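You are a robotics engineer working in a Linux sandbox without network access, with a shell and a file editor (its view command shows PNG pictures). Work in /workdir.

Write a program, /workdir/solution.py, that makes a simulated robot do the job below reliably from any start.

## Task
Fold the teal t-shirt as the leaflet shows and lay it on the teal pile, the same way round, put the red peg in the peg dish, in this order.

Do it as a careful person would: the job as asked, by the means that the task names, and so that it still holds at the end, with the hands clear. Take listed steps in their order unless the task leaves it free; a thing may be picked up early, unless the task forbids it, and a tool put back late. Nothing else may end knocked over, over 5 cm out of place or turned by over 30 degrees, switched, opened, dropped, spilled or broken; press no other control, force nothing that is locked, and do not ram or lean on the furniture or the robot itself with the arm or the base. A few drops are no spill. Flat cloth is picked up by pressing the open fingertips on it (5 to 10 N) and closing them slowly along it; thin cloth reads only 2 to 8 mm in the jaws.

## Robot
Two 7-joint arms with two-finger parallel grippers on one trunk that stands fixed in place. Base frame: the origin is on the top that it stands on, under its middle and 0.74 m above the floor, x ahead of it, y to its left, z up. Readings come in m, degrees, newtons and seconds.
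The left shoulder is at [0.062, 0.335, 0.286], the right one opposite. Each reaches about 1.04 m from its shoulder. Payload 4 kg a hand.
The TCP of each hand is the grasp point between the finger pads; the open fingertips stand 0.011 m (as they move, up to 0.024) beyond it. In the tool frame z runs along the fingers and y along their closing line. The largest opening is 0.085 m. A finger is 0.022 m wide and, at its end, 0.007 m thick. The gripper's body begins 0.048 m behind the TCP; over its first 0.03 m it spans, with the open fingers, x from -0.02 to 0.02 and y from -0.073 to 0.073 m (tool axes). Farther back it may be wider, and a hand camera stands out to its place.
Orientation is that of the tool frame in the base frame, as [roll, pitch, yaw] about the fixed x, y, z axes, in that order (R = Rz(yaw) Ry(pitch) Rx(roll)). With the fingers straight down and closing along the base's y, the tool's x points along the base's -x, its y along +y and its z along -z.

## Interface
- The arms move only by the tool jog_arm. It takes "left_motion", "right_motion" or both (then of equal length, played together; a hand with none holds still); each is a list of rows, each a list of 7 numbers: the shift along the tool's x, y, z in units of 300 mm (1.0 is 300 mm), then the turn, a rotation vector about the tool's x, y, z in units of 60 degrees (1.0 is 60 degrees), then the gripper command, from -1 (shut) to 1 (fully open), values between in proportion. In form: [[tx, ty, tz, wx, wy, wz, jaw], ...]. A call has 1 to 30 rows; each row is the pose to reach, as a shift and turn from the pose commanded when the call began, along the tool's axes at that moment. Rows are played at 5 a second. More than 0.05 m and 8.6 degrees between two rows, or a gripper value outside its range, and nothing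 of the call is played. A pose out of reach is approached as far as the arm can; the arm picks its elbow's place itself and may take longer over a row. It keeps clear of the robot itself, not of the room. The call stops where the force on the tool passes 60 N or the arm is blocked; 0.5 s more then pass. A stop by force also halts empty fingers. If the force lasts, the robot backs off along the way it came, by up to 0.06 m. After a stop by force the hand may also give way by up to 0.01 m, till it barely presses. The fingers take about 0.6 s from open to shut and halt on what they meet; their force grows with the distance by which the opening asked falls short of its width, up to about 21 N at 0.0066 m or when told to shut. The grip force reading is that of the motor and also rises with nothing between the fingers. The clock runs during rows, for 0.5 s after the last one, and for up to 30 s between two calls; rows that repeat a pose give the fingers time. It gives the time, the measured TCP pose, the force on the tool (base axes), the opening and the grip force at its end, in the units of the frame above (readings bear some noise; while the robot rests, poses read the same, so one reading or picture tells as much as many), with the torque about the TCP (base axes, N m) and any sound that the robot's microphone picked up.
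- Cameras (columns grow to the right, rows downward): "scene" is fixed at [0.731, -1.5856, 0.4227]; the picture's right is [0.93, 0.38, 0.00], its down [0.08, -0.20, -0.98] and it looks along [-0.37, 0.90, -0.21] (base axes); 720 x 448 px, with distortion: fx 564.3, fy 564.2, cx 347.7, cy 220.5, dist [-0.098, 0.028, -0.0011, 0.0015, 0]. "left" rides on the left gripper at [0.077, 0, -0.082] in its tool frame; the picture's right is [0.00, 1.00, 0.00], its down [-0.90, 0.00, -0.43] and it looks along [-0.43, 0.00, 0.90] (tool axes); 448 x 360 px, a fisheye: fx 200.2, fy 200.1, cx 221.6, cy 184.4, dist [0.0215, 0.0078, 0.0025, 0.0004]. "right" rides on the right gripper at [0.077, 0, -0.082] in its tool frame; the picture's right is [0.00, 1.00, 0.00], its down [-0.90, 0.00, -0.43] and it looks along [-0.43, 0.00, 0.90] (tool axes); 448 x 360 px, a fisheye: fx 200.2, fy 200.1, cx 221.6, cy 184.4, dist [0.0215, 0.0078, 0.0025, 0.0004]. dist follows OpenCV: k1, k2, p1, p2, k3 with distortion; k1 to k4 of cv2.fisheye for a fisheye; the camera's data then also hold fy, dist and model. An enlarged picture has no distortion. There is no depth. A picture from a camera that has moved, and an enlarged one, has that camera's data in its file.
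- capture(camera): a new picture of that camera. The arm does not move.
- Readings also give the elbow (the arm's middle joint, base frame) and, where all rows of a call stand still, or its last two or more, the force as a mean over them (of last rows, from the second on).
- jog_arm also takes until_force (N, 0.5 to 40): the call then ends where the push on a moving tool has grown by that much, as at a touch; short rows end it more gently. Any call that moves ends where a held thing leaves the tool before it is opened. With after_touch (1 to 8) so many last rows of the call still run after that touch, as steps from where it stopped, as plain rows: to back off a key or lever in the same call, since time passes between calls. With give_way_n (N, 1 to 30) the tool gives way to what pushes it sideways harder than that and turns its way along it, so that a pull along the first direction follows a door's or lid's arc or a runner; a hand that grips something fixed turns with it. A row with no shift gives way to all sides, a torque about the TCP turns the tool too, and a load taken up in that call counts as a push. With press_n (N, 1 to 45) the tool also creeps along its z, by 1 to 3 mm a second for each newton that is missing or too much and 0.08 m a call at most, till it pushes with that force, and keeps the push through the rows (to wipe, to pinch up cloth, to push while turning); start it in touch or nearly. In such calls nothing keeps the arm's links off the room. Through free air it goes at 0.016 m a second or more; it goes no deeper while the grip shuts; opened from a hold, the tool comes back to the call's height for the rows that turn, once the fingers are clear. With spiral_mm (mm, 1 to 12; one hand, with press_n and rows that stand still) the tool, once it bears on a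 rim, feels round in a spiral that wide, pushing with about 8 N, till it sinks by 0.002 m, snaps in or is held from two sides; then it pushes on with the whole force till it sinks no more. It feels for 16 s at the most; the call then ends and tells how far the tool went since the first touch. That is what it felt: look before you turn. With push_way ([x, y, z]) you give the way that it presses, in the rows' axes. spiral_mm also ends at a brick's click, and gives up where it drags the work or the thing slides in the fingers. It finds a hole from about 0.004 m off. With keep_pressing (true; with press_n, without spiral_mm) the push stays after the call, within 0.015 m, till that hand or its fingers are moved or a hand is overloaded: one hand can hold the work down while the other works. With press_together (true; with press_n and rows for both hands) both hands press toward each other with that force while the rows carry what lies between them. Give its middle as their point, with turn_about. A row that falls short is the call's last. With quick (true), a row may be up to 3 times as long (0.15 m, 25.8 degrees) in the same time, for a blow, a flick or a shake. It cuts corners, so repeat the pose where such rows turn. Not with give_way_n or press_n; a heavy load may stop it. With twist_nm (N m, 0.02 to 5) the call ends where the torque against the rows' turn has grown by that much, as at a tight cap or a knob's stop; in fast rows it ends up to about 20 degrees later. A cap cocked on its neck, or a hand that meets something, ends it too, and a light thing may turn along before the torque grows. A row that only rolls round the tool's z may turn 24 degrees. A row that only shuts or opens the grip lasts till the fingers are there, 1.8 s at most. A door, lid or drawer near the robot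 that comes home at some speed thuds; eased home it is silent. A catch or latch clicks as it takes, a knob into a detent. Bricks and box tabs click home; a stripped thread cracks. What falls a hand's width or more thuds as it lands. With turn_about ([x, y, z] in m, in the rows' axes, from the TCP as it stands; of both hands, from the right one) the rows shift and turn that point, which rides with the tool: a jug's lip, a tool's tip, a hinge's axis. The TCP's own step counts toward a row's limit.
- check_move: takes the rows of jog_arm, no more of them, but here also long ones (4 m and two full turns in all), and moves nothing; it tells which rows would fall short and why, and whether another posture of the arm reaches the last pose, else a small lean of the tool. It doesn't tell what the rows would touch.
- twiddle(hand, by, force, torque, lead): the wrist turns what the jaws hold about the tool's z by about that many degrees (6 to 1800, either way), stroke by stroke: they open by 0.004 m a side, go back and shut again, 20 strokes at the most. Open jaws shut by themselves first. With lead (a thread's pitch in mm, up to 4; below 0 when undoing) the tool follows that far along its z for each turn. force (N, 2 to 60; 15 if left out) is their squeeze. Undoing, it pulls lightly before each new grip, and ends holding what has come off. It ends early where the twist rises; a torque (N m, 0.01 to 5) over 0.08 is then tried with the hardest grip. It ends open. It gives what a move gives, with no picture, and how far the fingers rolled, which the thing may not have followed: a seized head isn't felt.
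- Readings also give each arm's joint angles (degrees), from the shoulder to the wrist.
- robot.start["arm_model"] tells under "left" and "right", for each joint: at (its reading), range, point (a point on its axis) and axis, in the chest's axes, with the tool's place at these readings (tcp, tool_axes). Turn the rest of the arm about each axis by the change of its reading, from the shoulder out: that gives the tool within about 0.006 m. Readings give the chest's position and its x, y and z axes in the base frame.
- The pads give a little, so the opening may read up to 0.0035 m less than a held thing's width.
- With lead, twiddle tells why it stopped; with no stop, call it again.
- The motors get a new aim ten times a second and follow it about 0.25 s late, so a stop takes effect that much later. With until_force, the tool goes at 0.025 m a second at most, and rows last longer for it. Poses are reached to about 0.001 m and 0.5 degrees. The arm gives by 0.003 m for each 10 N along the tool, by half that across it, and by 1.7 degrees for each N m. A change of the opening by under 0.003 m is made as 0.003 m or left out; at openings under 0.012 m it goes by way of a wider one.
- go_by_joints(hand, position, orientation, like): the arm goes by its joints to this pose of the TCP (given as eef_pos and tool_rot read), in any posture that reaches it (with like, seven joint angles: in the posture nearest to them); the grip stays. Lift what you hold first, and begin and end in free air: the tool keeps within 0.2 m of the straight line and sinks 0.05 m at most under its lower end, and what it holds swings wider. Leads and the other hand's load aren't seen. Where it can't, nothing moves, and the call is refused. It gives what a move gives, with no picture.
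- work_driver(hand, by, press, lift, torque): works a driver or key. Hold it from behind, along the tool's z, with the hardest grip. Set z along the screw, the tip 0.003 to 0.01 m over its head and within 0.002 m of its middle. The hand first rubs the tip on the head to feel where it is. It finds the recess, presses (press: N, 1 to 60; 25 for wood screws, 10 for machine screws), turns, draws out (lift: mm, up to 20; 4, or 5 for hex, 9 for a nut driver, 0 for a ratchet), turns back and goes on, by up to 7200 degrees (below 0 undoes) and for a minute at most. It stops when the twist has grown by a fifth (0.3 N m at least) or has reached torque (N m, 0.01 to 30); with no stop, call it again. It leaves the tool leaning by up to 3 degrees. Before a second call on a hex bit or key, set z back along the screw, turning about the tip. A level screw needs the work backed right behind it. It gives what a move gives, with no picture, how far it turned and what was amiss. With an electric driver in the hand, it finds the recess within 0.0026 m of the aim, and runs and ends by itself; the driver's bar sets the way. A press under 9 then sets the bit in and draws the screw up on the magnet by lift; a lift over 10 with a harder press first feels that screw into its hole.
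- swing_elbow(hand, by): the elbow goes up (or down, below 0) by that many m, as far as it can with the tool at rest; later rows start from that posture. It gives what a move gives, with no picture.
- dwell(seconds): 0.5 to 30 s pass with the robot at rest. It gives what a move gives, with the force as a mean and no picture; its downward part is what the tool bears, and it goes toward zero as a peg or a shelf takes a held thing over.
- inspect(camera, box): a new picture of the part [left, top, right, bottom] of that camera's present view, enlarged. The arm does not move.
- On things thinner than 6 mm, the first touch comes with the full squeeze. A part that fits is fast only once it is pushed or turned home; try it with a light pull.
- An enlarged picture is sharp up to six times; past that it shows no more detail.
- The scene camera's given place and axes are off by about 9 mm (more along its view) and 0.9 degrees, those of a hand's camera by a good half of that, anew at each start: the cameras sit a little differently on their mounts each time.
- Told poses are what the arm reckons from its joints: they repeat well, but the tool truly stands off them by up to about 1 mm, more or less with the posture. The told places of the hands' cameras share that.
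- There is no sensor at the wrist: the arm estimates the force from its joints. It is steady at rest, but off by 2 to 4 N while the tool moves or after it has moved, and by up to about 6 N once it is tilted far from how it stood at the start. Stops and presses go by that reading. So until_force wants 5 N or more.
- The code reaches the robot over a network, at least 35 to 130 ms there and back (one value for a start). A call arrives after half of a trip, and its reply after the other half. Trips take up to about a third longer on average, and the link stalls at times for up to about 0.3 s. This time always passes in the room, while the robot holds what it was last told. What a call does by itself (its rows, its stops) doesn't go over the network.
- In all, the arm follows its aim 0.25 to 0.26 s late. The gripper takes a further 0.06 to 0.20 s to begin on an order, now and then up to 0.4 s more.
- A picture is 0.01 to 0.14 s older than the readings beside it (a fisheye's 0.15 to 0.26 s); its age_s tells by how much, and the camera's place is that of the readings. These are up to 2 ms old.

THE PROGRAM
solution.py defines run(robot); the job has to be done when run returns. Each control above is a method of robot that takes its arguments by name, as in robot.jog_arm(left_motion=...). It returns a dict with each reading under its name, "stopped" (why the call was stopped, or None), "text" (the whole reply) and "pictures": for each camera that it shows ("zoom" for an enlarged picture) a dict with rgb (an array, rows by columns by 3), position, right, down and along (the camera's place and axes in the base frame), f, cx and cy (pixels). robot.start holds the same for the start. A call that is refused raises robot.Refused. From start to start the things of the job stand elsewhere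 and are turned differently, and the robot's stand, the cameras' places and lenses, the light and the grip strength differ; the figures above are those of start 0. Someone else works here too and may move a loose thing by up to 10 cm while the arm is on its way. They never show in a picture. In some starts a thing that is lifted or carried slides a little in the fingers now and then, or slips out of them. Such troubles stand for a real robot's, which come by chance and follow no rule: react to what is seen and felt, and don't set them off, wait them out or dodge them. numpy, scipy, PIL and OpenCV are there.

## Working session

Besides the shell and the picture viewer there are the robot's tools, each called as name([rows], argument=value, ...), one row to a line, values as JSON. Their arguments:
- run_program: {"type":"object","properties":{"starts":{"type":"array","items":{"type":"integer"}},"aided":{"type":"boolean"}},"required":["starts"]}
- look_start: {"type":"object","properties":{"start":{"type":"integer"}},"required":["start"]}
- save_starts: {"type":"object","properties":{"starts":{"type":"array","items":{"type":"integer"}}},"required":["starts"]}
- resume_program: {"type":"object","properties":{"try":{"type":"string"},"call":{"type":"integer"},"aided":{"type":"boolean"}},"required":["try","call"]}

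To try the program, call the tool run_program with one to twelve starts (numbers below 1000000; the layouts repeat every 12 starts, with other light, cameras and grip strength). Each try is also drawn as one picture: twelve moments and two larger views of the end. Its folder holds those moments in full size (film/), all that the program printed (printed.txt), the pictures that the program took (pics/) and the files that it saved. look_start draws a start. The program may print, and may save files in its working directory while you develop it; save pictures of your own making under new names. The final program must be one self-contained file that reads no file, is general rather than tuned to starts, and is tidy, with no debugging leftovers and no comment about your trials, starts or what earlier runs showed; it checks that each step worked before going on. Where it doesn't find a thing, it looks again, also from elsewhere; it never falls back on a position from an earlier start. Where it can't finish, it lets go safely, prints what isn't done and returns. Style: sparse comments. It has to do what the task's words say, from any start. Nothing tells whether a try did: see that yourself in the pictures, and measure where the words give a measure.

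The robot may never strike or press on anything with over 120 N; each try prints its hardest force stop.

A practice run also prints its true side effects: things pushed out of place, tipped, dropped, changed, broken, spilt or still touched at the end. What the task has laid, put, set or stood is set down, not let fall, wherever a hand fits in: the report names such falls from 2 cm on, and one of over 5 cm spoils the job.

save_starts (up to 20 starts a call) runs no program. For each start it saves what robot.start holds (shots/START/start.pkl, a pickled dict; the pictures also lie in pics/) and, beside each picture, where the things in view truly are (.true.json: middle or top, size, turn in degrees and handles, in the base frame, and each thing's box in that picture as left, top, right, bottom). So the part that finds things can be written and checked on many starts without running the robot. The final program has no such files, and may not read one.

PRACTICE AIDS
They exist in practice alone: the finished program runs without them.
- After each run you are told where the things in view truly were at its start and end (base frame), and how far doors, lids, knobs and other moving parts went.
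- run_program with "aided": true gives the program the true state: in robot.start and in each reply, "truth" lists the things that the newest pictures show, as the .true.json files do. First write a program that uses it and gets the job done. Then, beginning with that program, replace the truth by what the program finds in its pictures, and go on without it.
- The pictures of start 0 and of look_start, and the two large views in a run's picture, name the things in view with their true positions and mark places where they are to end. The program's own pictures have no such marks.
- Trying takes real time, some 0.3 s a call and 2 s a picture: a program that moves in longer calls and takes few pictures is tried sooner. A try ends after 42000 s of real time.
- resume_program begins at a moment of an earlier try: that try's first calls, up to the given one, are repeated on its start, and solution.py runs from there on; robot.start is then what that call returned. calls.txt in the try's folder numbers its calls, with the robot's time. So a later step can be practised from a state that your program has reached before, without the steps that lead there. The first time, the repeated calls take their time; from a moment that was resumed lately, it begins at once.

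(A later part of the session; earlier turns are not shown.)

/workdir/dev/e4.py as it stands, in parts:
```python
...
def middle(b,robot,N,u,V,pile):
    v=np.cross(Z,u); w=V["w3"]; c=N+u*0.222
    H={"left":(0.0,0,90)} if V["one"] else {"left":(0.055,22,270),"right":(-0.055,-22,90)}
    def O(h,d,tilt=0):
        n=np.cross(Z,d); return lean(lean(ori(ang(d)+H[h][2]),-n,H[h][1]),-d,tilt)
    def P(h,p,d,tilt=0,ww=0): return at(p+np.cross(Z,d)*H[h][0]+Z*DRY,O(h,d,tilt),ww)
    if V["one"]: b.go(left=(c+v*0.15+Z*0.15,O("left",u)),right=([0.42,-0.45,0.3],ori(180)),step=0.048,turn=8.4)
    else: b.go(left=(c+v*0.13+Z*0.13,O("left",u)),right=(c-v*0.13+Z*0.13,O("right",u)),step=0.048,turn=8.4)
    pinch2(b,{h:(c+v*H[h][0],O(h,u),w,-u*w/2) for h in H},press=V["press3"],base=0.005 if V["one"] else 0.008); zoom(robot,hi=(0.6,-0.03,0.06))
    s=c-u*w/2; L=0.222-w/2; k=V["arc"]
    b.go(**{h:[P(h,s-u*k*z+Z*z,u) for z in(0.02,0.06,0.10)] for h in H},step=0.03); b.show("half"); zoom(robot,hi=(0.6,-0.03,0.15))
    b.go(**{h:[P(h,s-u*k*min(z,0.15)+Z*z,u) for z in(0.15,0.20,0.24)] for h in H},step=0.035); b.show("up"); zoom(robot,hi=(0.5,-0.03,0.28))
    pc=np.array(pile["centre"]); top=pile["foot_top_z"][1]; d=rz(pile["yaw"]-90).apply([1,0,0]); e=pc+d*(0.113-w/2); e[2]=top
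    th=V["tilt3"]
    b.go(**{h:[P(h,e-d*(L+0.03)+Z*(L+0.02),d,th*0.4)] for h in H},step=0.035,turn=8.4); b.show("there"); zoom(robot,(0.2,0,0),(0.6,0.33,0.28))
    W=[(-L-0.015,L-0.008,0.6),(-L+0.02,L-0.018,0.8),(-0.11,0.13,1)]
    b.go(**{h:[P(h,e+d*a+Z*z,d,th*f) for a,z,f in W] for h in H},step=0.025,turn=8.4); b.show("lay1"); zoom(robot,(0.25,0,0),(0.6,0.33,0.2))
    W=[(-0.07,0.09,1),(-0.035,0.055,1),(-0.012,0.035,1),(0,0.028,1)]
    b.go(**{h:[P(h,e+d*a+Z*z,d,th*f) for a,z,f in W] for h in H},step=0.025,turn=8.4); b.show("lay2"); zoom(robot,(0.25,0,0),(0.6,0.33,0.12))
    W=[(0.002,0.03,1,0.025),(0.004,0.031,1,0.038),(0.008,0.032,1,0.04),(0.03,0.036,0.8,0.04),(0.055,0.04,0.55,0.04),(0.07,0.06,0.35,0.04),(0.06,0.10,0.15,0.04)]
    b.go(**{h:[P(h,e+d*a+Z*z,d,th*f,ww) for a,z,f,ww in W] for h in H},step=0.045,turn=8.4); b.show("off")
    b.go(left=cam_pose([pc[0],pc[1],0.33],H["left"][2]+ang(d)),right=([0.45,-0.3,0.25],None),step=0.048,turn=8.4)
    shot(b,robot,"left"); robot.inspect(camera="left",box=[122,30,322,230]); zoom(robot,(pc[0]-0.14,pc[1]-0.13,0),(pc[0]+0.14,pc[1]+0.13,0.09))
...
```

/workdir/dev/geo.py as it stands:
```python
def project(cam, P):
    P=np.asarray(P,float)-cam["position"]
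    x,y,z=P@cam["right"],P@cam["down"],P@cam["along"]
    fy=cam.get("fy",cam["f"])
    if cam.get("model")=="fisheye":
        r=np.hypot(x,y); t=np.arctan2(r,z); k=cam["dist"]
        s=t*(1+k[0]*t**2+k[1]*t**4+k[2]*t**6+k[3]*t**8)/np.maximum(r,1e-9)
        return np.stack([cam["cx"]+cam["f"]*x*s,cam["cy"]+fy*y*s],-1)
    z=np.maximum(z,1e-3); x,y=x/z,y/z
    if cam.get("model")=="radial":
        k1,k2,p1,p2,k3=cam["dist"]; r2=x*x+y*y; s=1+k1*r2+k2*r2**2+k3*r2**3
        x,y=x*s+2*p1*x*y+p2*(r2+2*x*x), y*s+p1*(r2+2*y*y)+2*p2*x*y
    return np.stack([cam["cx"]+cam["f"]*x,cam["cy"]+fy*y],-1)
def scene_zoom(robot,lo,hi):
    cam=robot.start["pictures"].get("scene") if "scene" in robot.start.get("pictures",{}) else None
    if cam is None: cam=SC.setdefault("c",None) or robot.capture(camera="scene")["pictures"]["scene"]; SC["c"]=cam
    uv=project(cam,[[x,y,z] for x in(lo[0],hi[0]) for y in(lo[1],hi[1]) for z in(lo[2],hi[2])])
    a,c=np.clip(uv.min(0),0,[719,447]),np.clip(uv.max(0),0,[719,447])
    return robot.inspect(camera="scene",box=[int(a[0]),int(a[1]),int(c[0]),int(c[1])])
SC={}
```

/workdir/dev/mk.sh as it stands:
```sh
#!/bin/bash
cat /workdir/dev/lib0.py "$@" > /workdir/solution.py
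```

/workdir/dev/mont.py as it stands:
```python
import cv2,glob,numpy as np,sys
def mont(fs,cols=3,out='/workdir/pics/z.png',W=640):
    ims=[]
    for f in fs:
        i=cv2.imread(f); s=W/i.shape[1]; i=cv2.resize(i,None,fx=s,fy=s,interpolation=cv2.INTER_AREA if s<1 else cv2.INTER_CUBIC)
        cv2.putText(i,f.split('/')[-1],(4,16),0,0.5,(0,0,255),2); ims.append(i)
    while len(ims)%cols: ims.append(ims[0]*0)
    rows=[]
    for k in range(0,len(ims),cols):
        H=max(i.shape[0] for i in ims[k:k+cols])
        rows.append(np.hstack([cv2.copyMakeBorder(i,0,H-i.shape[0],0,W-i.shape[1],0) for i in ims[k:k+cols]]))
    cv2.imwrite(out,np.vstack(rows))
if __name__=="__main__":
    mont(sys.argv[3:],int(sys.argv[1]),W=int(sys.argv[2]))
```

run_program(starts=[0,2,7], aided=true)

```text
start 0: the program ran to its end; ended at 79 s after 55 calls; force stops 0; side effects: none; picture: runs/008_start0/film.png
truly, at the start (base frame, m): teal t-shirt middle [0.366, -0.292, 0.002], its own corners (two of the hem, then the upper outer ends) [[0.581, -0.48, 0.002], [0.612, -0.149, -0.001], [0.275, -0.031, 0.003], [0.228, -0.533, 0.003]], the middle of its top edge [0.164, -0.273, 0.002], 100% lying open; red peg middle [0.178, 0.017, 0.008], turned 166.0 degrees; peg dish middle [0.071, 0.179, 0.018], turned 102.0 degrees; folded teal t-shirt middle [0.396, 0.166, 0.031], turned 101.0 degrees; washing basket middle [0.39, -0.71, 0.03], turned 90.0 degrees; folded teal t-shirt middle [0.385, 0.153, 0.01], turned 99.0 degrees
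truly, at the end (base frame, m): teal t-shirt middle [0.366, -0.292, 0.002], its own corners (two of the hem, then the upper outer ends) [[0.581, -0.48, 0.002], [0.612, -0.149, -0.001], [0.275, -0.031, 0.003], [0.228, -0.533, 0.003]], the middle of its top edge [0.164, -0.273, 0.002], 100% lying open; red peg middle [0.178, 0.017, 0.008], turned 166.0 degrees; peg dish middle [0.071, 0.179, 0.018], turned 102.0 degrees; folded teal t-shirt middle [0.396, 0.166, 0.031], turned 101.0 degrees; folded teal t-shirt middle [0.385, 0.153, 0.01], turned 99.0 degrees

start 2: the program ran to its end; ended at 81 s after 55 calls; force stops 0; side effects: none; picture: runs/008_start2/film.png
truly, at the start (base frame, m): teal t-shirt middle [0.35, -0.302, 0.002], its own corners (two of the hem, then the upper outer ends) [[0.584, -0.465, 0.002], [0.578, -0.132, 0.002], [0.231, -0.052, 0.003], [0.239, -0.556, 0.003]], the middle of its top edge [0.147, -0.306, 0.002], 100% lying open; red peg middle [0.135, -0.026, 0.008], turned -19.0 degrees; peg dish middle [0.163, 0.155, 0.018], turned 121.0 degrees; folded teal t-shirt middle [0.42, 0.159, 0.031], turned 116.0 degrees; folded teal t-shirt middle [0.413, 0.154, 0.01], turned 113.0 degrees; washing basket middle [0.39, -0.71, 0.03], turned 90.0 degrees
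truly, at the end (base frame, m): teal t-shirt middle [0.35, -0.302, 0.002], its own corners (two of the hem, then the upper outer ends) [[0.584, -0.465, 0.002], [0.578, -0.132, 0.002], [0.231, -0.052, 0.003], [0.239, -0.556, 0.003]], the middle of its top edge [0.147, -0.306, 0.002], 100% lying open; red peg middle [0.135, -0.026, 0.008], turned -19.0 degrees; peg dish middle [0.163, 0.155, 0.018], turned 121.0 degrees; folded teal t-shirt middle [0.42, 0.159, 0.031], turned 116.0 degrees; folded teal t-shirt middle [0.413, 0.154, 0.01], turned 113.0 degrees

start 7: the program ran to its end; ended at 84 s after 55 calls; force stops 0; side effects: none; picture: runs/008_start7/film.png
truly, at the start (base frame, m): teal t-shirt middle [0.345, -0.269, 0.002], its own corners (two of the hem, then the upper outer ends) [[0.574, -0.439, 0.002], [0.579, -0.106, 0.002], [0.234, -0.015, 0.003], [0.226, -0.519, 0.003]], the middle of its top edge [0.142, -0.266, 0.002], 100% lying open; red peg middle [0.047, 0.095, 0.008], turned 101.0 degrees; peg dish middle [0.22, 0.175, 0.018], turned 90.0 degrees; folded teal t-shirt middle [0.446, 0.162, 0.031], turned 98.0 degrees; folded teal t-shirt middle [0.435, 0.153, 0.01], turned 95.0 degrees; washing basket middle [0.39, -0.71, 0.03], turned 90.0 degrees
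truly, at the end (base frame, m): teal t-shirt middle [0.345, -0.269, 0.002], its own corners (two of the hem, then the upper outer ends) [[0.574, -0.439, 0.002], [0.579, -0.106, 0.002], [0.234, -0.015, 0.003], [0.226, -0.519, 0.003]], the middle of its top edge [0.142, -0.266, 0.002], 100% lying open; red peg middle [0.047, 0.095, 0.008], turned 101.0 degrees; peg dish middle [0.22, 0.175, 0.018], turned 90.0 degrees; folded teal t-shirt middle [0.446, 0.162, 0.031], turned 98.0 degrees; folded teal t-shirt middle [0.435, 0.153, 0.01], turned 95.0 degrees
```

```bash
cd /workdir; cat > dev/lg.py <<'E'
import sys,re
for f in sys.argv[1:]:
    for l in open(f):
        l=re.sub(r' +',' ',l.rstrip()); l=l.replace('[ ','[').replace(' ]',']').replace('. ',' ').replace('.]',']')
        print(l[:330])
E
python3 dev/lg.py runs/008_start0/log.txt; python3 dev/lg.py runs/008_start2/log.txt | tail -22;  grep -E "SHORT|STOP" runs/008_start7/log.txt
```

```text
0 {'w': 0.05, 'press': 7, 'uL': 0.06, 'drag': 0.0, 'one': True, 'w3': 0.08, 'press3': 10, 'arc': 0, 'tilt3': 40} 35
posture t=13.8 | l [0.3188 0.1498 0.3262] [-179.7 -9.8 -0.1] F[2.1 0.1 -1.3] w=0.0851 g=0.0 el[0.03 0.34 0.71] q[19 -4 -20 107 5 69 -41] | r [0.5001 -0.25 0.1996] [180 -0.2 0] F[0.5 -1.3 -0.1] w=0.0851 g=0.1 el[0.3 -0.48 0.59] q[-30 44 -71 94 43 73 -49] rt=34
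survey t=15.5 | l [0.3189 0.1498 0.3261] [-179.7 -9.7 -0.1] F[2.1 0 -1.2] w=0.0851 g=0.1 el[0.03 0.35 0.71] q[19 -4 -20 107 5 69 -41] | r [0.3282 -0.2805 0.3564] [-179.9 -9.9 0.2] F[0.8 -0.7 -0.6] w=0.0851 g=0.0 el[0.08 -0.52 0.66] q[-81 28 -127 108 30 84 -50] rt=39
down t=20.7 | l [0.2314 -0.1855 0.0572] [-180 -0.2 -5.1] F[0.9 0.6 0.6] w=0.0502 g=0.1 el[0.23 0.06 0.56] q[59 49 -22 84 22 51 -83] | r [0.5516 -0.2154 0.057] [-179.9 -0.1 -5.6] F[0.9 0.1 0.9] w=0.0498 g=0.1 el[0.39 -0.44 0.52] q[-17 58 -56 92 54 61 -60] rt=51
shut t=23.7 | l [0.2301 -0.2098 0.0593] [180 0.4 -5.6] F[0.6 0.7 0.1] w=0.0 g=17.1 el[0.23 0.05 0.55] q[60 52 -23 78 21 55 -82] | r [0.5489 -0.2408 0.0599] [179.9 0.2 -5.6] F[1 2.1 -0.7] w=0.0 g=17.3 el[0.38 -0.46 0.52] q[-21 57 -56 93 53 60 -58] rt=59
S1 up t=25.7 | l [0.2094 -0.2815 0.2087] [162.4 -0.3 -0.3] F[0.5 0.6 -1.1] w=0.0 g=17.0 el[0.2 0.11 0.62] q[60 39 -26 76 16 51 -86] | r [0.5344 -0.2814 0.209] [162.7 -0.1 0.2] F[0.1 -0.4 0.5] w=0.0 g=17.1 el[0.33 -0.41 0.6] q[-15 43 -58 85 49 85 -49] rt=64
S1 mid t=28.0 | l [0.2096 -0.1758 0.0983] [145.2 0.1 0.2] F[0.8 -0.5 -0.5] w=0.0 g=17.2 el[0.22 0.15 0.63] q[50 35 -21 122 19 -8 -84] | r [0.5335 -0.1765 0.0975] [144.8 0.3 -0.2] F[-0.3 -2.7 2.2] w=0.0 g=16.7 el[0.42 -0.25 0.49] q[14 61 -45 75 59 94 -67] rt=71
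S1 low t=29.3 | l [0.2101 -0.1066 0.071] [144.8 -0.1 -0.2] F[0.6 -0.9 -1] w=0.0 g=17.0 el[0.24 0.16 0.63] q[46 36 -18 134 21 -21 -80] | r [0.5343 -0.1066 0.07] [144.9 -0.2 -0.1] F[-1.2 -2.5 1.8] w=0.0 g=16.8 el[0.42 -0.19 0.45] q[22 67 -44 64 59 97 -68] rt=76
S1 off t=31.8 | l [0.2106 -0.0781 0.1485] [173 0.1 -0.1] F[0 -0.4 0.7] w=0.0243 g=0.1 el[0.17 0.19 0.67] q[53 26 -20 109 10 41 -78] | r [0.5338 -0.0776 0.1494] [173 -0.1 0.4] F[0.2 0.4 0] w=0.0236 g=0.1 el[0.4 -0.31 0.53] q[4 55 -59 75 50 81 -63] rt=85
look t=34.4 | l [0.3183 0.1013 0.2503] [179.9 0.2 0.2] F[-0.7 -0.9 -0.5] w=0.0851 g=0.1 el[0.13 0.3 0.7] q[26 10 -18 107 3 63 -45] | r [0.318 -0.2147 0.3256] [-179.8 -9.9 0] F[1.9 -0.1 1.3] w=0.0851 g=0.1 el[0.11 -0.49 0.67] q[-66 24 -121 111 29 77 -61] rt=92
{'name': 'teal t-shirt', 'centre': [0.366, -0.292, 0.002], 'corners': [[0.612, -0.149, -0.001], [0.275, -0.031, 0.003], [0.228, -0.533, 0.003], [0.581, -0.48, 0.002]], 'top_z': 0.008, 'own_corners': [[0.581, -0.48, 0.002], [0.612, -0.149, -0.001], [0.275, -0.031, 0.003], [0.228, -0.533, 0.003]], 'lies_open': 1.0, 'neck': [0.164,
down t=38.5 | l [0.2116 -0.2826 0.0575] [179.8 -0.1 0] F[0.9 0 -0.5] w=0.0505 g=0.2 el[0.19 -0 0.51] q[70 58 -15 61 14 62 -84] | r [0.5324 -0.2824 0.0569] [-179.9 -0.2 -0.1] F[1.2 -1.4 0.4] w=0.0498 g=0.0 el[0.37 -0.51 0.51] q[-29 58 -61 98 58 61 -53] rt=104
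shut t=41.4 | l [0.2119 -0.2584 0.0605] [-180 0 -0.5] F[0.3 -0.9 1] w=0.0 g=16.3 el[0.19 0.01 0.53] q[68 55 -15 67 14 60 -84] | r [0.5321 -0.2582 0.0592] [179.9 0.1 -0.1] F[-0.8 -2 0.6] w=0.0 g=17.2 el[0.38 -0.49 0.51] q[-26 58 -62 97 58 62 -56] rt=112
S2 up t=43.6 | l [0.2094 -0.1123 0.21] [180 0 0.1] F[-0.2 -1.7 -0.4] w=0.0 g=16.2 el[0.17 0.17 0.66] q[58 28 -20 90 10 64 -80] | r [0.5337 -0.1208 0.2083] [-160.1 -0.1 -0.1] F[0.7 0 -2.3] w=0.0 g=17.7 el[0.36 -0.48 0.54] q[-26 54 -78 88 41 66 -52] rt=118
S2 mid t=45.7 | l [0.2097 -0.1976 0.1018] [-179.9 0 0] F[0.3 0.5 -0.3] w=0.0 g=16.1 el[0.19 0.06 0.58] q[65 45 -16 81 14 56 -84] | r [0.5342 -0.2135 0.0966] [-139.8 0.2 -0.1] F[1.6 1.7 -0.2] w=0.0 g=16.4 el[0.32 -0.64 0.39] q[-48 77 -80 97 44 52 -33] rt=124
S2 low t=47.1 | l [0.2104 -0.2576 0.075] [-179.9 0 0] F[1.1 0.2 0.1] w=0.0 g=15.9 el[0.19 0.02 0.53] q[68 54 -15 67 14 61 -84] | r [0.5342 -0.2727 0.0695] [-140.1 -0.4 -0.1] F[1.3 2 -1.9] w=0.0 g=17.4 el[0.3 -0.67 0.36] q[-54 80 -80 96 45 56 -25] rt=128
S2 off t=49.9 | l [0.21 -0.298 0.1489] [180 0 0] F[0 -0.1 0.6] w=0.0239 g=0.0 el[0.18 0.01 0.53] q[71 55 -15 49 12 77 -83] | r [0.5344 -0.3022 0.1479] [-171.9 0.2 0.3] F[0.4 0.1 0.1] w=0.0243 g=0.0 el[0.32 -0.56 0.53] q[-40 56 -75 93 49 70 -42] rt=136
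look t=53.5 | l [0.3188 0.1001 0.2492] [179.9 0 0] F[0.2 -0.3 -0.7] w=0.0851 g=0.0 el[0.13 0.3 0.7] q[26 10 -18 108 3 63 -45] | r [0.319 -0.1935 0.3269] [-180 -10 0.1] F[-0.1 1 -1.2] w=0.0851 g=0.1 el[0.13 -0.47 0.68] q[-59 23 -117 110 30 77 -65] rt=143
{'name': 'teal t-shirt', 'centre': [0.366, -0.292, 0.002], 'corners': [[0.612, -0.149, -0.001], [0.275, -0.031, 0.003], [0.228, -0.533, 0.003], [0.581, -0.48, 0.002]], 'top_z': 0.008, 'own_corners': [[0.581, -0.48, 0.002], [0.612, -0.149, -0.001], [0.275, -0.031, 0.003], [0.228, -0.533, 0.003]], 'lies_open': 1.0, 'neck': [0.164,
down t=59.1 | l [0.3746 -0.1889 0.0531] [-179.5 -0.2 -90] F[-0.1 0.2 0.4] w=0.0802 g=0.1 el[0.31 0.08 0.51] q[46 58 -29 68 28 60 14] | r [0.4194 -0.4502 0.3004] [179.9 0.1 0] F[-2.2 0.1 -0.2] w=0.0851 g=0.1 el[0.16 -0.62 0.57] q[-68 49 -103 94 47 97 -33] rt=157
shut t=64.0 | l [0.3342 -0.1894 0.0617] [-179.9 -0.2 -89.9] F[0.8 0.2 0.1] w=0.0 g=16.0 el[0.29 0.08 0.53] q[48 55 -29 73 27 59 10] | r [0.4194 -0.4502 0.3004] [179.9 0.1 0] F[-2.3 0.1 -0.3] w=0.0851 g=0.1 el[0.16 -0.62 0.57] q[-68 49 -103 94 47 97 -33] rt=168
half t=65.6 | l [0.334 -0.1888 0.159] [179.9 0.2 -90.4] F[-0.1 -0.3 -0.7] w=0.0 g=16.0 el[0.28 0.1 0.57] q[48 49 -31 66 24 72 13] | r [0.4194 -0.4502 0.3004] [179.9 0.1 0] F[-2.2 0.1 -0.2] w=0.0851 g=0.0 el[0.16 -0.62 0.57] q[-68 49 -103 94 47 97 -33] rt=173
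up t=67.5 | l [0.3341 -0.1888 0.2986] [180 0.1 -89.9] F[-0.2 -0.4 -1.3] w=0.0 g=15.1 el[0.25 0.11 0.59] q[50 44 -33 48 22 93 16] | r [0.4194 -0.4502 0.3004] [179.9 0.1 0] F[-2.2 0.2 -0.2] w=0.0851 g=0.1 el[0.16 -0.62 0.57] q[-68 49 -103 94 47 97 -33] rt=179
there t=70.3 | l [0.2657 0.1407 0.301] [163.7 -0.3 -78.7] F[-1.1 -0.7 -0.7] w=0.0 g=16.0 el[0.11 0.34 0.7] q[-1 8 -35 103 -7 82 46] | r [0.4192 -0.4501 0.3002] [-180 0.1 0] F[-2.2 0.1 -0.1] w=0.0851 g=0.0 el[0.16 -0.62 0.57] q[-68 49 -103 94 47 97 -33] rt=187
lay1 t=72.3 | l [0.3749 0.1619 0.2248] [140 0.2 -79.2] F[-1.9 0 0.2] w=0.0 g=15.8 el[0.34 0.35 0.6] q[-4 42 -32 82 -3 94 52] | r [0.4192 -0.4503 0.3003] [179.9 0.1 0] F[-2.2 0.2 -0.2] w=0.0851 g=0.0 el[0.16 -0.62 0.57] q[-69 48 -103 94 47 97 -33] rt=193
lay2 t=74.5 | l [0.4833 0.1823 0.1237] [140.1 0.2 -79.1] F[-1.1 -0.2 -1.1] w=0.0 g=15.9 el[0.42 0.34 0.5] q[-1 60 -27 61 4 98 58] | r [0.4192 -0.4503 0.3003] [179.9 0.1 0] F[-2.2 0.2 -0.2] w=0.0851 g=0.0 el[0.16 -0.62 0.57] q[-69 49 -103 94 47 97 -33] rt=199
off t=76.8 | l [0.528 0.1926 0.1989] [174.1 -0.1 -78.8] F[-0.5 1.1 0.1] w=0.0403 g=0.1 el[0.3 0.34 0.63] q[0 36 -26 81 12 72 53] | r [0.4193 -0.4503 0.3002] [-180 0.2 0] F[-1.9 0.9 -0.1] w=0.0851 g=0.1 el[0.16 -0.62 0.57] q[-68 49 -103 94 47 97 -33] rt=204
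[{'name': 'teal t-shirt', 'centre': [0.366, -0.292, 0.002], 'corners': [[0.612, -0.149, -0.001], [0.275, -0.031, 0.003], [0.228, -0.533, 0.003], [0.581, -0.48, 0.002]], 'top_z': 0.008, 'own_corners': [[0.581, -0.48, 0.002], [0.612, -0.149, -0.001], [0.275, -0.031, 0.003], [0.228, -0.533, 0.003]], 'lies_open': 1.0, 'neck': [0.164
SHORT left 0.0864 23.9 time_s: 76.3
left_eef_pos: [0.4687, 0.2539, 0.1265]
left_tool_rot: [-150.1, 19.1, 126.8]
left_ft_force: [-0.3, -0.4, 0.2]
left_moment: [-0.11, -0.16, 0.1]
left_width: 0.0248
left_gripper_force: 0.1
left_joint angles: [13.3, 44.5, 38.3, 97.4, -49.4, 82.7, -75.8]
left_elbow: [0.3511, 0.2679, 0.5829]
r
SHORT right 0.0968 22.9 time_s: 76.3
left_eef_pos: [0.4687, 0.2539, 0.1265]
left_tool_rot: [-150.1, 19.1, 126.8]
left_ft_force: [-0.3, -0.4, 0.2]
left_moment: [-0.11, -0.16, 0.1]
left_width: 0.0248
left_gripper_force: 0.1
left_joint angles: [13.3, 44.5, 38.3, 97.4, -49.4, 82.7, -75.8]
left_elbow: [0.3511, 0.2679, 0.5829]
r
off t=76.3 | l [0.4687 0.2539 0.1265] [-150.1 19.1 126.8] F[-0.3 -0.4 0.2] w=0.0248 g=0.1 el[0.35 0.27 0.58] q[13 44 38 97 -49 83 -76] | r [0.4932 0.1238 0.1497] [151.1 19.6 -74.9] F[-3.3 2.5 -3.4] w=0.0248 g=0.1 el[0.41 -0.11 0.36] q[33 80 -51 4 20 116 -115] rt=210
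[{'name': 'teal t-shirt', 'centre': [0.35, -0.302, 0.002], 'corners': [[0.584, -0.465, 0.002], [0.578, -0.132, 0.002], [0.231, -0.052, 0.003], [0.239, -0.556, 0.003]], 'top_z': 0.008, 'own_corners': [[0.584, -0.465, 0.002], [0.578, -0.132, 0.002], [0.231, -0.052, 0.003], [0.239, -0.556, 0.003]], 'lies_open': 1.0, 'neck': [0.147,
```

```bash
cd /workdir; python3 - <<'E'
s=open('dev/e4.py').read()
s=s.replace("""(0.06,0.10,0.15,0.04)]
""","""(0.06,0.10,0.15,0.04)]
    if not V["one"]: W=W[:3]+[(0.02,0.045,0.8,0.04),(0.02,0.075,0.5,0.04),(0.01,0.11,0.2,0.04)]
""")
open('dev/e4.py','w').write(s)
E
sed 's/DRYVAL/0/' dev/e4.py > /tmp/e4d.py; dev/mk.sh dev/geo.py dev/lib1.py /tmp/e4d.py; cd dev; python3 dry.py 0 2 | grep -E 'REF|sim'
```

```text
sim time 73.80000000000003
sim time 76.4
```

run_program(starts=[0,1,2,3,4,5,6,7,8,9,10,11], aided=true)

```text
start 0: the program ran to its end; ended at 82 s after 55 calls; force stops 0; side effects: none; picture: runs/009_start0/film.png
truly, at the start (base frame, m): teal t-shirt middle [0.366, -0.292, 0.002], its own corners (two of the hem, then the upper outer ends) [[0.581, -0.48, 0.002], [0.612, -0.149, -0.001], [0.275, -0.031, 0.003], [0.228, -0.533, 0.003]], the middle of its top edge [0.164, -0.273, 0.002], 100% lying open; red peg middle [0.178, 0.017, 0.008], turned 166.0 degrees; peg dish middle [0.071, 0.179, 0.018], turned 102.0 degrees; folded teal t-shirt middle [0.396, 0.166, 0.031], turned 101.0 degrees; washing basket middle [0.39, -0.71, 0.03], turned 90.0 degrees; folded teal t-shirt middle [0.385, 0.153, 0.01], turned 99.0 degrees
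truly, at the end (base frame, m): teal t-shirt middle [0.366, 0.162, 0.064], its own corners (two of the hem, then the upper outer ends) [[0.314, 0.063, 0.039], [0.328, 0.129, 0.043], [0.273, 0.154, 0.032], [0.286, 0.151, 0.05]], the middle of its top edge [0.285, 0.165, 0.052], 23% lying open; red peg middle [0.178, 0.017, 0.008], turned 166.0 degrees; peg dish middle [0.071, 0.179, 0.018], turned 102.0 degrees; folded teal t-shirt middle [0.396, 0.166, 0.031], turned 101.0 degrees; folded teal t-shirt middle [0.385, 0.153, 0.01], turned 99.0 degrees

start 1: the program ran to its end; ended at 88 s after 55 calls; force stops 0; side effects: none; picture: runs/009_start1/film.png
truly, at the start (base frame, m): teal t-shirt middle [0.36, -0.309, 0.002], its own corners (two of the hem, then the upper outer ends) [[0.593, -0.473, 0.002], [0.59, -0.14, 0.002], [0.243, -0.058, 0.003], [0.248, -0.563, 0.003]], the middle of its top edge [0.157, -0.311, 0.002], 100% lying open; red peg middle [0.248, 0.06, 0.008], turned 9.0 degrees; peg dish middle [0.181, 0.198, 0.018], turned -110.0 degrees; folded teal t-shirt middle [0.459, 0.154, 0.031], turned 90.0 degrees; folded teal t-shirt middle [0.449, 0.151, 0.01], turned 87.0 degrees; washing basket middle [0.39, -0.71, 0.03], turned 90.0 degrees
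truly, at the end (base frame, m): teal t-shirt middle [0.427, 0.159, 0.062], its own corners (two of the hem, then the upper outer ends) [[0.406, 0.113, 0.043], [0.386, 0.133, 0.043], [0.325, 0.194, 0.01], [0.352, 0.14, 0.049]], the middle of its top edge [0.342, 0.19, 0.074], 25% lying open; red peg middle [0.248, 0.06, 0.008], turned 9.0 degrees; peg dish middle [0.181, 0.198, 0.018], turned -110.0 degrees; folded teal t-shirt middle [0.459, 0.154, 0.031], turned 90.0 degrees; folded teal t-shirt middle [0.449, 0.151, 0.01], turned 87.0 degrees

start 2: the program ran to its end; ended at 83 s after 55 calls; force stops 0; side effects: none; picture: runs/009_start2/film.png
truly, at the start (base frame, m): teal t-shirt middle [0.35, -0.302, 0.002], its own corners (two of the hem, then the upper outer ends) [[0.584, -0.465, 0.002], [0.578, -0.132, 0.002], [0.231, -0.052, 0.003], [0.239, -0.556, 0.003]], the middle of its top edge [0.147, -0.306, 0.002], 100% lying open; red peg middle [0.135, -0.026, 0.008], turned -19.0 degrees; peg dish middle [0.163, 0.155, 0.018], turned 121.0 degrees; folded teal t-shirt middle [0.42, 0.159, 0.031], turned 116.0 degrees; folded teal t-shirt middle [0.413, 0.154, 0.01], turned 113.0 degrees; washing basket middle [0.39, -0.71, 0.03], turned 90.0 degrees
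truly, at the end (base frame, m): teal t-shirt middle [0.4, 0.166, 0.052], its own corners (two of the hem, then the upper outer ends) [[0.342, 0.056, 0.036], [0.29, 0.188, 0.044], [0.35, 0.141, 0.047], [0.342, 0.176, 0.051]], the middle of its top edge [0.299, 0.117, 0.026], 31% lying open; red peg middle [0.135, -0.026, 0.008], turned -19.0 degrees; peg dish middle [0.163, 0.155, 0.018], turned 121.0 degrees; folded teal t-shirt middle [0.42, 0.159, 0.031], turned 116.0 degrees; folded teal t-shirt middle [0.413, 0.154, 0.01], turned 113.0 degrees

start 3: the program ran to its end; ended at 83 s after 55 calls; force stops 0; side effects: none; picture: runs/009_start3/film.png
truly, at the start (base frame, m): teal t-shirt middle [0.358, -0.275, 0.002], its own corners (two of the hem, then the upper outer ends) [[0.583, -0.45, 0.002], [0.595, -0.117, 0.002], [0.253, -0.019, 0.002], [0.234, -0.523, 0.003]], the middle of its top edge [0.155, -0.267, 0.002], 100% lying open; red peg middle [0.165, 0.018, 0.008], turned 167.0 degrees; peg dish middle [0.098, 0.151, 0.018], turned 89.0 degrees; folded teal t-shirt middle [0.429, 0.189, 0.031], turned 95.0 degrees; washing basket middle [0.39, -0.71, 0.03], turned 90.0 degrees; folded teal t-shirt middle [0.417, 0.182, 0.01], turned 92.0 degrees
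truly, at the end (base frame, m): teal t-shirt middle [0.433, 0.195, 0.053], its own corners (two of the hem, then the upper outer ends) [[0.345, 0.117, 0.046], [0.333, 0.247, 0.054], [0.382, 0.181, 0.047], [0.368, 0.204, 0.05]], the middle of its top edge [0.317, 0.184, 0.043], 32% lying open; red peg middle [0.165, 0.018, 0.008], turned 167.0 degrees; peg dish middle [0.098, 0.151, 0.018], turned 89.0 degrees; folded teal t-shirt middle [0.429, 0.189, 0.031], turned 95.0 degrees; folded teal t-shirt middle [0.417, 0.182, 0.01], turned 92.0 degrees

start 4: the program ran to its end; ended at 78 s after 55 calls; force stops 0; side effects: none; picture: runs/009_start4/film.png
truly, at the start (base frame, m): teal t-shirt middle [0.345, -0.292, 0.002], its own corners (two of the hem, then the upper outer ends) [[0.574, -0.461, 0.002], [0.578, -0.128, 0.002], [0.233, -0.038, 0.003], [0.227, -0.543, 0.003]], the middle of its top edge [0.142, -0.289, 0.002], 100% lying open; red peg middle [0.086, -0.051, 0.008], turned -90.0 degrees; peg dish middle [0.068, 0.19, 0.018], turned 79.0 degrees; washing basket middle [0.39, -0.71, 0.03], turned 90.0 degrees; folded teal t-shirt middle [0.387, 0.129, 0.031], turned 68.0 degrees; folded teal t-shirt middle [0.378, 0.125, 0.01], turned 66.0 degrees
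truly, at the end (base frame, m): teal t-shirt middle [0.357, 0.133, 0.062], its own corners (two of the hem, then the upper outer ends) [[0.34, 0.117, 0.043], [0.331, 0.151, 0.043], [0.295, 0.174, 0.043], [0.247, 0.12, 0.025]], the middle of its top edge [0.294, 0.203, 0.047], 23% lying open; red peg middle [0.086, -0.051, 0.008], turned -90.0 degrees; peg dish middle [0.068, 0.19, 0.018], turned 79.0 degrees; folded teal t-shirt middle [0.387, 0.129, 0.031], turned 68.0 degrees; folded teal t-shirt middle [0.378, 0.125, 0.01], turned 66.0 degrees

start 5: the program ran to its end; ended at 87 s after 55 calls; force stops 0; side effects: none; picture: runs/009_start5/film.png
truly, at the start (base frame, m): teal t-shirt middle [0.352, -0.29, 0.002], its own corners (two of the hem, then the upper outer ends) [[0.571, -0.472, 0.002], [0.594, -0.139, 0.002], [0.255, -0.03, 0.003], [0.22, -0.534, 0.003]], the middle of its top edge [0.149, -0.276, 0.002], 100% lying open; red peg middle [0.313, 0.0, 0.008], turned -156.0 degrees; peg dish middle [0.103, 0.147, 0.018], turned 175.0 degrees; folded teal t-shirt middle [0.413, 0.186, 0.031], turned 90.0 degrees; folded teal t-shirt middle [0.403, 0.183, 0.01], turned 88.0 degrees; washing basket middle [0.39, -0.71, 0.03], turned 90.0 degrees
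truly, at the end (base frame, m): teal t-shirt middle [0.378, 0.188, 0.062], its own corners (two of the hem, then the upper outer ends) [[0.334, 0.138, 0.043], [0.319, 0.159, 0.044], [0.287, 0.241, 0.005], [0.279, 0.117, 0.008]], the middle of its top edge [0.303, 0.205, 0.043], 25% lying open; red peg middle [0.313, 0.0, 0.008], turned -156.0 degrees; peg dish middle [0.103, 0.147, 0.018], turned 175.0 degrees; folded teal t-shirt middle [0.413, 0.186, 0.031], turned 90.0 degrees; folded teal t-shirt middle [0.403, 0.183, 0.01], turned 88.0 degrees

start 6: the program ran to its end; ended at 83 s after 55 calls; force stops 0; side effects: none; picture: runs/009_start6/film.png
truly, at the start (base frame, m): teal t-shirt middle [0.35, -0.308, 0.002], its own corners (two of the hem, then the upper outer ends) [[0.585, -0.47, 0.002], [0.578, -0.137, 0.002], [0.23, -0.058, 0.003], [0.24, -0.563, 0.003]], the middle of its top edge [0.147, -0.312, 0.002], 100% lying open; red peg middle [0.225, 0.048, 0.008], turned 59.0 degrees; peg dish middle [0.199, 0.234, 0.018], turned -22.0 degrees; folded teal t-shirt middle [0.445, 0.158, 0.031], turned 93.0 degrees; folded teal t-shirt middle [0.433, 0.152, 0.01], turned 91.0 degrees
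truly, at the end (base frame, m): teal t-shirt middle [0.447, 0.158, 0.055], its own corners (two of the hem, then the upper outer ends) [[0.4, 0.078, 0.054], [0.378, 0.201, 0.053], [0.389, 0.149, 0.043], [0.378, 0.174, 0.055]], the middle of its top edge [0.322, 0.159, 0.027], 31% lying open; red peg middle [0.225, 0.048, 0.008], turned 59.0 degrees; peg dish middle [0.199, 0.234, 0.018], turned -22.0 degrees; folded teal t-shirt middle [0.445, 0.158, 0.031], turned 93.0 degrees; folded teal t-shirt middle [0.433, 0.152, 0.01], turned 91.0 degrees

start 7: the program ran to its end; ended at 83 s after 55 calls; force stops 0; side effects: none; picture: runs/009_start7/film.png
truly, at the start (base frame, m): teal t-shirt middle [0.345, -0.269, 0.002], its own corners (two of the hem, then the upper outer ends) [[0.574, -0.439, 0.002], [0.579, -0.106, 0.002], [0.234, -0.015, 0.003], [0.226, -0.519, 0.003]], the middle of its top edge [0.142, -0.266, 0.002], 100% lying open; red peg middle [0.047, 0.095, 0.008], turned 101.0 degrees; peg dish middle [0.22, 0.175, 0.018], turned 90.0 degrees; folded teal t-shirt middle [0.446, 0.162, 0.031], turned 98.0 degrees; folded teal t-shirt middle [0.435, 0.153, 0.01], turned 95.0 degrees; washing basket middle [0.39, -0.71, 0.03], turned 90.0 degrees
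truly, at the end (base frame, m): teal t-shirt middle [0.443, 0.146, 0.052], its own corners (two of the hem, then the upper outer ends) [[0.398, 0.049, 0.026], [0.376, 0.213, 0.057], [0.374, 0.136, 0.043], [0.384, 0.131, 0.053]], the middle of its top edge [0.326, 0.126, 0.017], 33% lying open; red peg middle [0.047, 0.095, 0.008], turned 101.0 degrees; peg dish middle [0.22, 0.175, 0.018], turned 90.0 degrees; folded teal t-shirt middle [0.446, 0.162, 0.031], turned 98.0 degrees; folded teal t-shirt middle [0.435, 0.153, 0.01], turned 95.0 degrees

start 8: the program ran to its end; ended at 85 s after 55 calls; force stops 0; side effects: none; picture: runs/009_start8/film.png
truly, at the start (base frame, m): teal t-shirt middle [0.344, -0.289, 0.002], its own corners (two of the hem, then the upper outer ends) [[0.576, -0.455, 0.002], [0.575, -0.122, 0.002], [0.229, -0.037, 0.003], [0.229, -0.542, 0.003]], the middle of its top edge [0.141, -0.289, 0.002], 100% lying open; red peg middle [0.152, 0.009, 0.008], turned -81.0 degrees; peg dish middle [0.055, 0.164, 0.018], turned 47.0 degrees; folded teal t-shirt middle [0.421, 0.088, 0.031], turned 76.0 degrees; folded teal t-shirt middle [0.412, 0.088, 0.01], turned 73.0 degrees; washing basket middle [0.39, -0.71, 0.03], turned 90.0 degrees
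truly, at the end (base frame, m): teal t-shirt middle [0.378, 0.099, 0.057], its own corners (two of the hem, then the upper outer ends) [[0.365, 0.122, 0.043], [0.343, 0.15, 0.049], [0.286, 0.151, 0.001], [0.286, 0.011, 0.005]], the middle of its top edge [0.292, 0.129, 0.023], 29% lying open; red peg middle [0.152, 0.009, 0.008], turned -81.0 degrees; peg dish middle [0.055, 0.164, 0.018], turned 47.0 degrees; folded teal t-shirt middle [0.421, 0.088, 0.031], turned 76.0 degrees; folded teal t-shirt middle [0.412, 0.088, 0.01], turned 73.0 degrees

start 9: the program ran to its end; ended at 84 s after 55 calls; force stops 0; side effects: none; picture: runs/009_start9/film.png
truly, at the start (base frame, m): teal t-shirt middle [0.344, -0.261, 0.002], its own corners (two of the hem, then the upper outer ends) [[0.571, -0.433, 0.002], [0.579, -0.1, 0.002], [0.235, -0.006, 0.003], [0.223, -0.51, 0.003]], the middle of its top edge [0.141, -0.256, 0.002], 100% lying open; red peg middle [0.307, -0.002, 0.008], turned 155.0 degrees; peg dish middle [0.086, 0.128, 0.018], turned -4.0 degrees; folded teal t-shirt middle [0.44, 0.178, 0.031], turned 84.0 degrees; folded teal t-shirt middle [0.43, 0.181, 0.01], turned 81.0 degrees; washing basket middle [0.39, -0.71, 0.03], turned 90.0 degrees
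truly, at the end (base frame, m): teal t-shirt middle [0.419, 0.182, 0.064], its own corners (two of the hem, then the upper outer ends) [[0.38, 0.135, 0.043], [0.373, 0.189, 0.043], [0.32, 0.219, 0.022], [0.434, 0.214, 0.071]], the middle of its top edge [0.324, 0.199, 0.062], 24% lying open; red peg middle [0.307, -0.002, 0.008], turned 155.0 degrees; peg dish middle [0.086, 0.128, 0.018], turned -4.0 degrees; folded teal t-shirt middle [0.44, 0.178, 0.031], turned 84.0 degrees; folded teal t-shirt middle [0.43, 0.181, 0.01], turned 81.0 degrees

start 10: the program ran to its end; ended at 88 s after 55 calls; force stops 0; side effects: none; picture: runs/009_start10/film.png
truly, at the start (base frame, m): teal t-shirt middle [0.35, -0.287, 0.002], its own corners (two of the hem, then the upper outer ends) [[0.58, -0.455, 0.002], [0.583, -0.123, 0.002], [0.237, -0.034, 0.003], [0.233, -0.538, 0.003]], the middle of its top edge [0.147, -0.285, 0.002], 100% lying open; red peg middle [0.097, -0.041, 0.008], turned 148.0 degrees; peg dish middle [0.17, 0.187, 0.018], turned -64.0 degrees; washing basket middle [0.39, -0.71, 0.03], turned 90.0 degrees; folded teal t-shirt middle [0.423, 0.194, 0.031], turned 77.0 degrees; folded teal t-shirt middle [0.413, 0.195, 0.01], turned 74.0 degrees
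truly, at the end (base frame, m): teal t-shirt middle [0.43, 0.197, 0.058], its own corners (two of the hem, then the upper outer ends) [[0.329, 0.154, 0.045], [0.374, 0.263, 0.05], [0.383, 0.183, 0.048], [0.401, 0.24, 0.064]], the middle of its top edge [0.308, 0.223, 0.038], 30% lying open; red peg middle [0.097, -0.041, 0.008], turned 148.0 degrees; peg dish middle [0.17, 0.187, 0.018], turned -64.0 degrees; folded teal t-shirt middle [0.423, 0.194, 0.031], turned 77.0 degrees; folded teal t-shirt middle [0.413, 0.195, 0.01], turned 74.0 degrees

start 11: the program ran to its end; ended at 92 s after 55 calls; force stops 0; side effects: none; picture: runs/009_start11/film.png
truly, at the start (base frame, m): teal t-shirt middle [0.363, -0.275, 0.002], its own corners (two of the hem, then the upper outer ends) [[0.588, -0.45, 0.002], [0.6, -0.117, 0.002], [0.258, -0.019, 0.003], [0.239, -0.523, 0.003]], the middle of its top edge [0.16, -0.267, 0.002], 100% lying open; red peg middle [0.109, -0.014, 0.008], turned 178.0 degrees; peg dish middle [0.166, 0.169, 0.018], turned 99.0 degrees; folded teal t-shirt middle [0.433, 0.152, 0.031], turned 107.0 degrees; folded teal t-shirt middle [0.423, 0.14, 0.01], turned 104.0 degrees; washing basket middle [0.39, -0.71, 0.03], turned 90.0 degrees
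truly, at the end (base frame, m): teal t-shirt middle [0.437, 0.146, 0.052], its own corners (two of the hem, then the upper outer ends) [[0.387, 0.068, 0.051], [0.354, 0.262, 0.002], [0.357, 0.16, 0.046], [0.374, 0.108, 0.043]], the middle of its top edge [0.317, 0.108, 0.031], 36% lying open; red peg middle [0.109, -0.014, 0.008], turned 178.0 degrees; peg dish middle [0.166, 0.169, 0.018], turned 99.0 degrees; folded teal t-shirt middle [0.433, 0.152, 0.031], turned 107.0 degrees; folded teal t-shirt middle [0.423, 0.14, 0.01], turned 104.0 degrees
```

```bash
cd /workdir; ls runs/009_start3/pics/*.png | xargs -n1 basename | tr '\n' ' '; cat > dev/w.py <<'E'
import sys,re,glob
run=sys.argv[1]
for k in range(12):
    try: L=open(f'/workdir/runs/{run}_start{k}/log.txt').read().split('\n')
    except: continue
    print(L[0][:150])
    s=''
    for l in L:
        m=re.findall(r' w=([\d.]+) g=([\d.]+)',l)
        if m and any(l.startswith(t) for t in sys.argv[2].split(',')): s+=' %s[%.1f/%.1f g%.0f/%.0f]'%(l.split(' t=')[0],float(m[0][0])*1e3,float(m[1][0])*1e3,float(m[0][1]),float(m[1][1]))
        if l.startswith(('SHORT','STOP')): s+=' '+l[:28]
    print('   ',s, re.findall(r'rt=(\d+)','\n'.join(L))[-1])
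E
echo; python3 dev/w.py 009 "shut,S1 low,S2 low,lay2"; python3 dev/mont.py 4 400 $(for k in 0 1 2 3 4 5 6 7 8 9 10 11; do ls runs/009_start$k/pics/*_zoom.png | tail -2 | head -1; done)
```

```text
000_left.png 000_right.png 000_scene.png 002_left.png 003_right.png 006_left.png 010_right.png 017_zoom.png 019_zoom.png 021_zoom.png 025_right.png 026_zoom.png 027_zoom.png 034_zoom.png 036_zoom.png 038_zoom.png 042_right.png 043_zoom.png 044_zoom.png 050_zoom.png 052_zoom.png 054_zoom.png 057_zoom.png 059_zoom.png 062_zoom.png 066_left.png 067_zoom.png 068_zoom.png 
0 {'w': 0.05, 'press': 7, 'uL': 0.06, 'drag': 0.0, 'one': True, 'w3': 0.08, 'press3': 10, 'arc': 0, 'tilt3': 40} 35
     shut[4.9/4.6 g6/20] SHORT left 0.0055 0.7  S1 low[4.9/4.6 g5/21] shut[4.6/6.5 g21/7] SHORT left 0.0043 0.2  S2 low[4.6/4.9 g21/21] SHORT left 0.0044 0.8  shut[6.5/84.7 g8/0] SHORT left 0.0088 0.4  lay2[4.6/84.7 g20/0] 2085
1 {'w': 0.065, 'press': 7, 'uL': 0.06, 'drag': 0.03, 'one': True, 'w3': 0.08, 'press3': 10, 'arc': 0.8, 'tilt3': 40} 35
     shut[6.3/5.9 g5/4] SHORT left 0.0053 0.3  S1 low[5.9/5.6 g5/3] shut[7.3/5.6 g5/3] SHORT left 0.0046 0.7  S2 low[6.6/5.6 g4/2] SHORT left 0.0047 0.7  shut[7.3/85.1 g3/0] SHORT left 0.0102 0.8 time_s lay2[6.6/85.1 g3/0] 2348
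2 {'w': 0.08, 'press': 7, 'uL': 0.06, 'drag': 0.0, 'one': False, 'w3': 0.08, 'press3': 10, 'arc': 0, 'tilt3': 28} 15
     shut[4.9/5.9 g36/17] SHORT left 0.0046 0.5  SHORT right 0.0042 0.4  S1 low[4.9/5.3 g36/36] shut[5.9/4.9 g19/37] SHORT left 0.0044 0.6  S2 low[5.9/4.9 g19/37] SHORT left 0.0073 1.0  SHORT right 0.0052 0.8  shut[8.0/8.4 g24/23] SHORT left 0.0084 1.0  SHORT right 0.0058 0.7  SHORT left 0.0292 0.2 time_s SHORT right 0.0419 0.4 time_ lay2[7.7/8.0 g22/22] SHORT left 0.0814 22.3 time_ SHORT right 0.0686 22.5 time 2600
3 {'w': 0.05, 'press': 10, 'uL': 0.06, 'drag': 0.03, 'one': False, 'w3': 0.08, 'press3': 10, 'arc': 0, 'tilt3': 28} 15
     shut[6.0/6.8 g3/7] SHORT left 0.0066 0.5  SHORT right 0.0051 0.5  S1 low[4.0/6.0 g21/6] SHORT left 0.0046 0.7  shut[6.4/5.2 g4/5] SHORT left 0.006 0.8  S2 low[6.0/5.2 g3/4] SHORT left 0.0058 1.0  shut[8.8/9.2 g10/21] SHORT left 0.0076 0.9  lay2[8.0/8.0 g9/20] 2359
4 {'w': 0.065, 'press': 10, 'uL': 0.06, 'drag': 0.0, 'one': True, 'w3': 0.08, 'press3': 10, 'arc': 0, 'tilt3': 40} 35
     shut[4.9/5.9 g25/4] SHORT left 0.0062 0.4  SHORT right 0.0044 0.4  S1 low[4.9/5.6 g25/3] SHORT left 0.0056 0.7  shut[6.5/5.9 g8/3] SHORT left 0.0072 0.5  SHORT right 0.0049 0.7  S2 low[6.5/4.0 g8/25] shut[6.8/84.8 g6/0] SHORT left 0.0074 0.6  lay2[6.5/84.8 g5/0] 2019
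5 {'w': 0.08, 'press': 10, 'uL': 0.06, 'drag': 0.03, 'one': True, 'w3': 0.08, 'press3': 10, 'arc': 0.8, 'tilt3': 40} 35
     shut[7.1/6.4 g7/9] SHORT left 0.0059 0.4  SHORT right 0.0049 0.4  S1 low[6.9/6.4 g7/9] shut[6.0/6.0 g7/8] SHORT left 0.007 0.8  SHORT right 0.0053 0.3  S2 low[6.0/4.8 g7/24] SHORT left 0.0048 0.4  shut[6.4/85.3 g8/0] SHORT left 0.0076 0.4  lay2[4.3/85.3 g24/0] 2365
6 {'w': 0.05, 'press': 7, 'uL': 0.12, 'drag': 0.0, 'one': False, 'w3': 0.08, 'press3': 10, 'arc': 0, 'tilt3': 28} 15
     shut[5.0/5.0 g9/6] SHORT left 0.005 0.7  SHORT right 0.0044 0.4  S1 low[5.0/5.0 g8/6] shut[6.9/4.0 g15/29] SHORT left 0.0057 0.6  S2 low[6.9/4.0 g14/29] SHORT left 0.0072 0.7  shut[8.3/7.9 g19/19] SHORT left 0.0087 0.8  SHORT right 0.0055 0.6  lay2[7.6/7.3 g17/18] 2344
7 {'w': 0.065, 'press': 7, 'uL': 0.12, 'drag': 0.03, 'one': False, 'w3': 0.08, 'press3': 10, 'arc': 0, 'tilt3': 28} 15
     shut[4.8/5.2 g42/7] SHORT left 0.0051 0.4  S1 low[4.8/4.8 g41/5] shut[4.8/7.6 g12/15] SHORT left 0.0057 0.3  S2 low[4.8/6.8 g12/12] SHORT left 0.0074 1.1  shut[8.4/7.2 g24/16] SHORT left 0.0093 0.9  SHORT right 0.0042 0.2  lay2[8.0/6.8 g21/15] 2560
8 {'w': 0.08, 'press': 7, 'uL': 0.12, 'drag': 0.0, 'one': True, 'w3': 0.08, 'press3': 10, 'arc': 0, 'tilt3': 40} 35
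     shut[5.7/6.9 g6/5] S1 low[5.1/6.3 g6/4] shut[7.2/6.9 g11/5] S2 low[7.2/6.9 g10/4] SHORT left 0.0048 0.8  shut[7.5/85.2 g8/0] SHORT left 0.0086 0.8  lay2[6.0/85.2 g4/0] 2321
9 {'w': 0.05, 'press': 10, 'uL': 0.12, 'drag': 0.03, 'one': True, 'w3': 0.08, 'press3': 10, 'arc': 0.8, 'tilt3': 40} 35
     shut[5.2/7.2 g5/11] SHORT left 0.0063 0.6  SHORT right 0.0061 0.5  S1 low[4.8/6.8 g5/9] SHORT left 0.0052 0.9  shut[3.2/4.4 g44/12] SHORT left 0.0082 0.9  SHORT right 0.0047 0.6  S2 low[3.2/4.4 g44/12] SHORT left 0.0049 0.7  shut[6.4/85.3 g9/0] SHORT left 0.0082 0.5  lay2[6.4/85.3 g8/0] 2099
10 {'w': 0.065, 'press': 10, 'uL': 0.12, 'drag': 0.0, 'one': False, 'w3': 0.08, 'press3': 10, 'arc': 0, 'tilt3': 28} 15
     shut[5.3/5.6 g5/5] SHORT left 0.0051 0.4  SHORT right 0.0041 0.5  S1 low[4.9/5.3 g5/5] shut[5.9/5.9 g4/5] SHORT left 0.006 0.9  SHORT right 0.0046 0.4  S2 low[5.6/3.8 g4/29] SHORT left 0.007 0.8  shut[8.0/8.4 g28/26] SHORT left 0.0083 0.5  lay2[7.7/8.0 g28/26] 2587
11 {'w': 0.08, 'press': 10, 'uL': 0.12, 'drag': 0.03, 'one': False, 'w3': 0.08, 'press3': 10, 'arc': 0, 'tilt3': 28} 15
     shut[3.9/6.0 g44/19] SHORT left 0.0074 0.6  SHORT right 0.0048 0.5  S1 low[3.9/6.0 g44/19] shut[4.8/6.0 g44/8] SHORT left 0.0072 0.5  SHORT right 0.0045 0.4  S2 low[4.8/5.7 g44/8] SHORT left 0.0074 1.2  shut[8.4/8.4 g24/44] SHORT left 0.01 1.0  lay2[8.1/8.1 g23/44] SHORT left 0.0815 22.4 time_ SHORT right 0.0837 22.2 time 2654
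```

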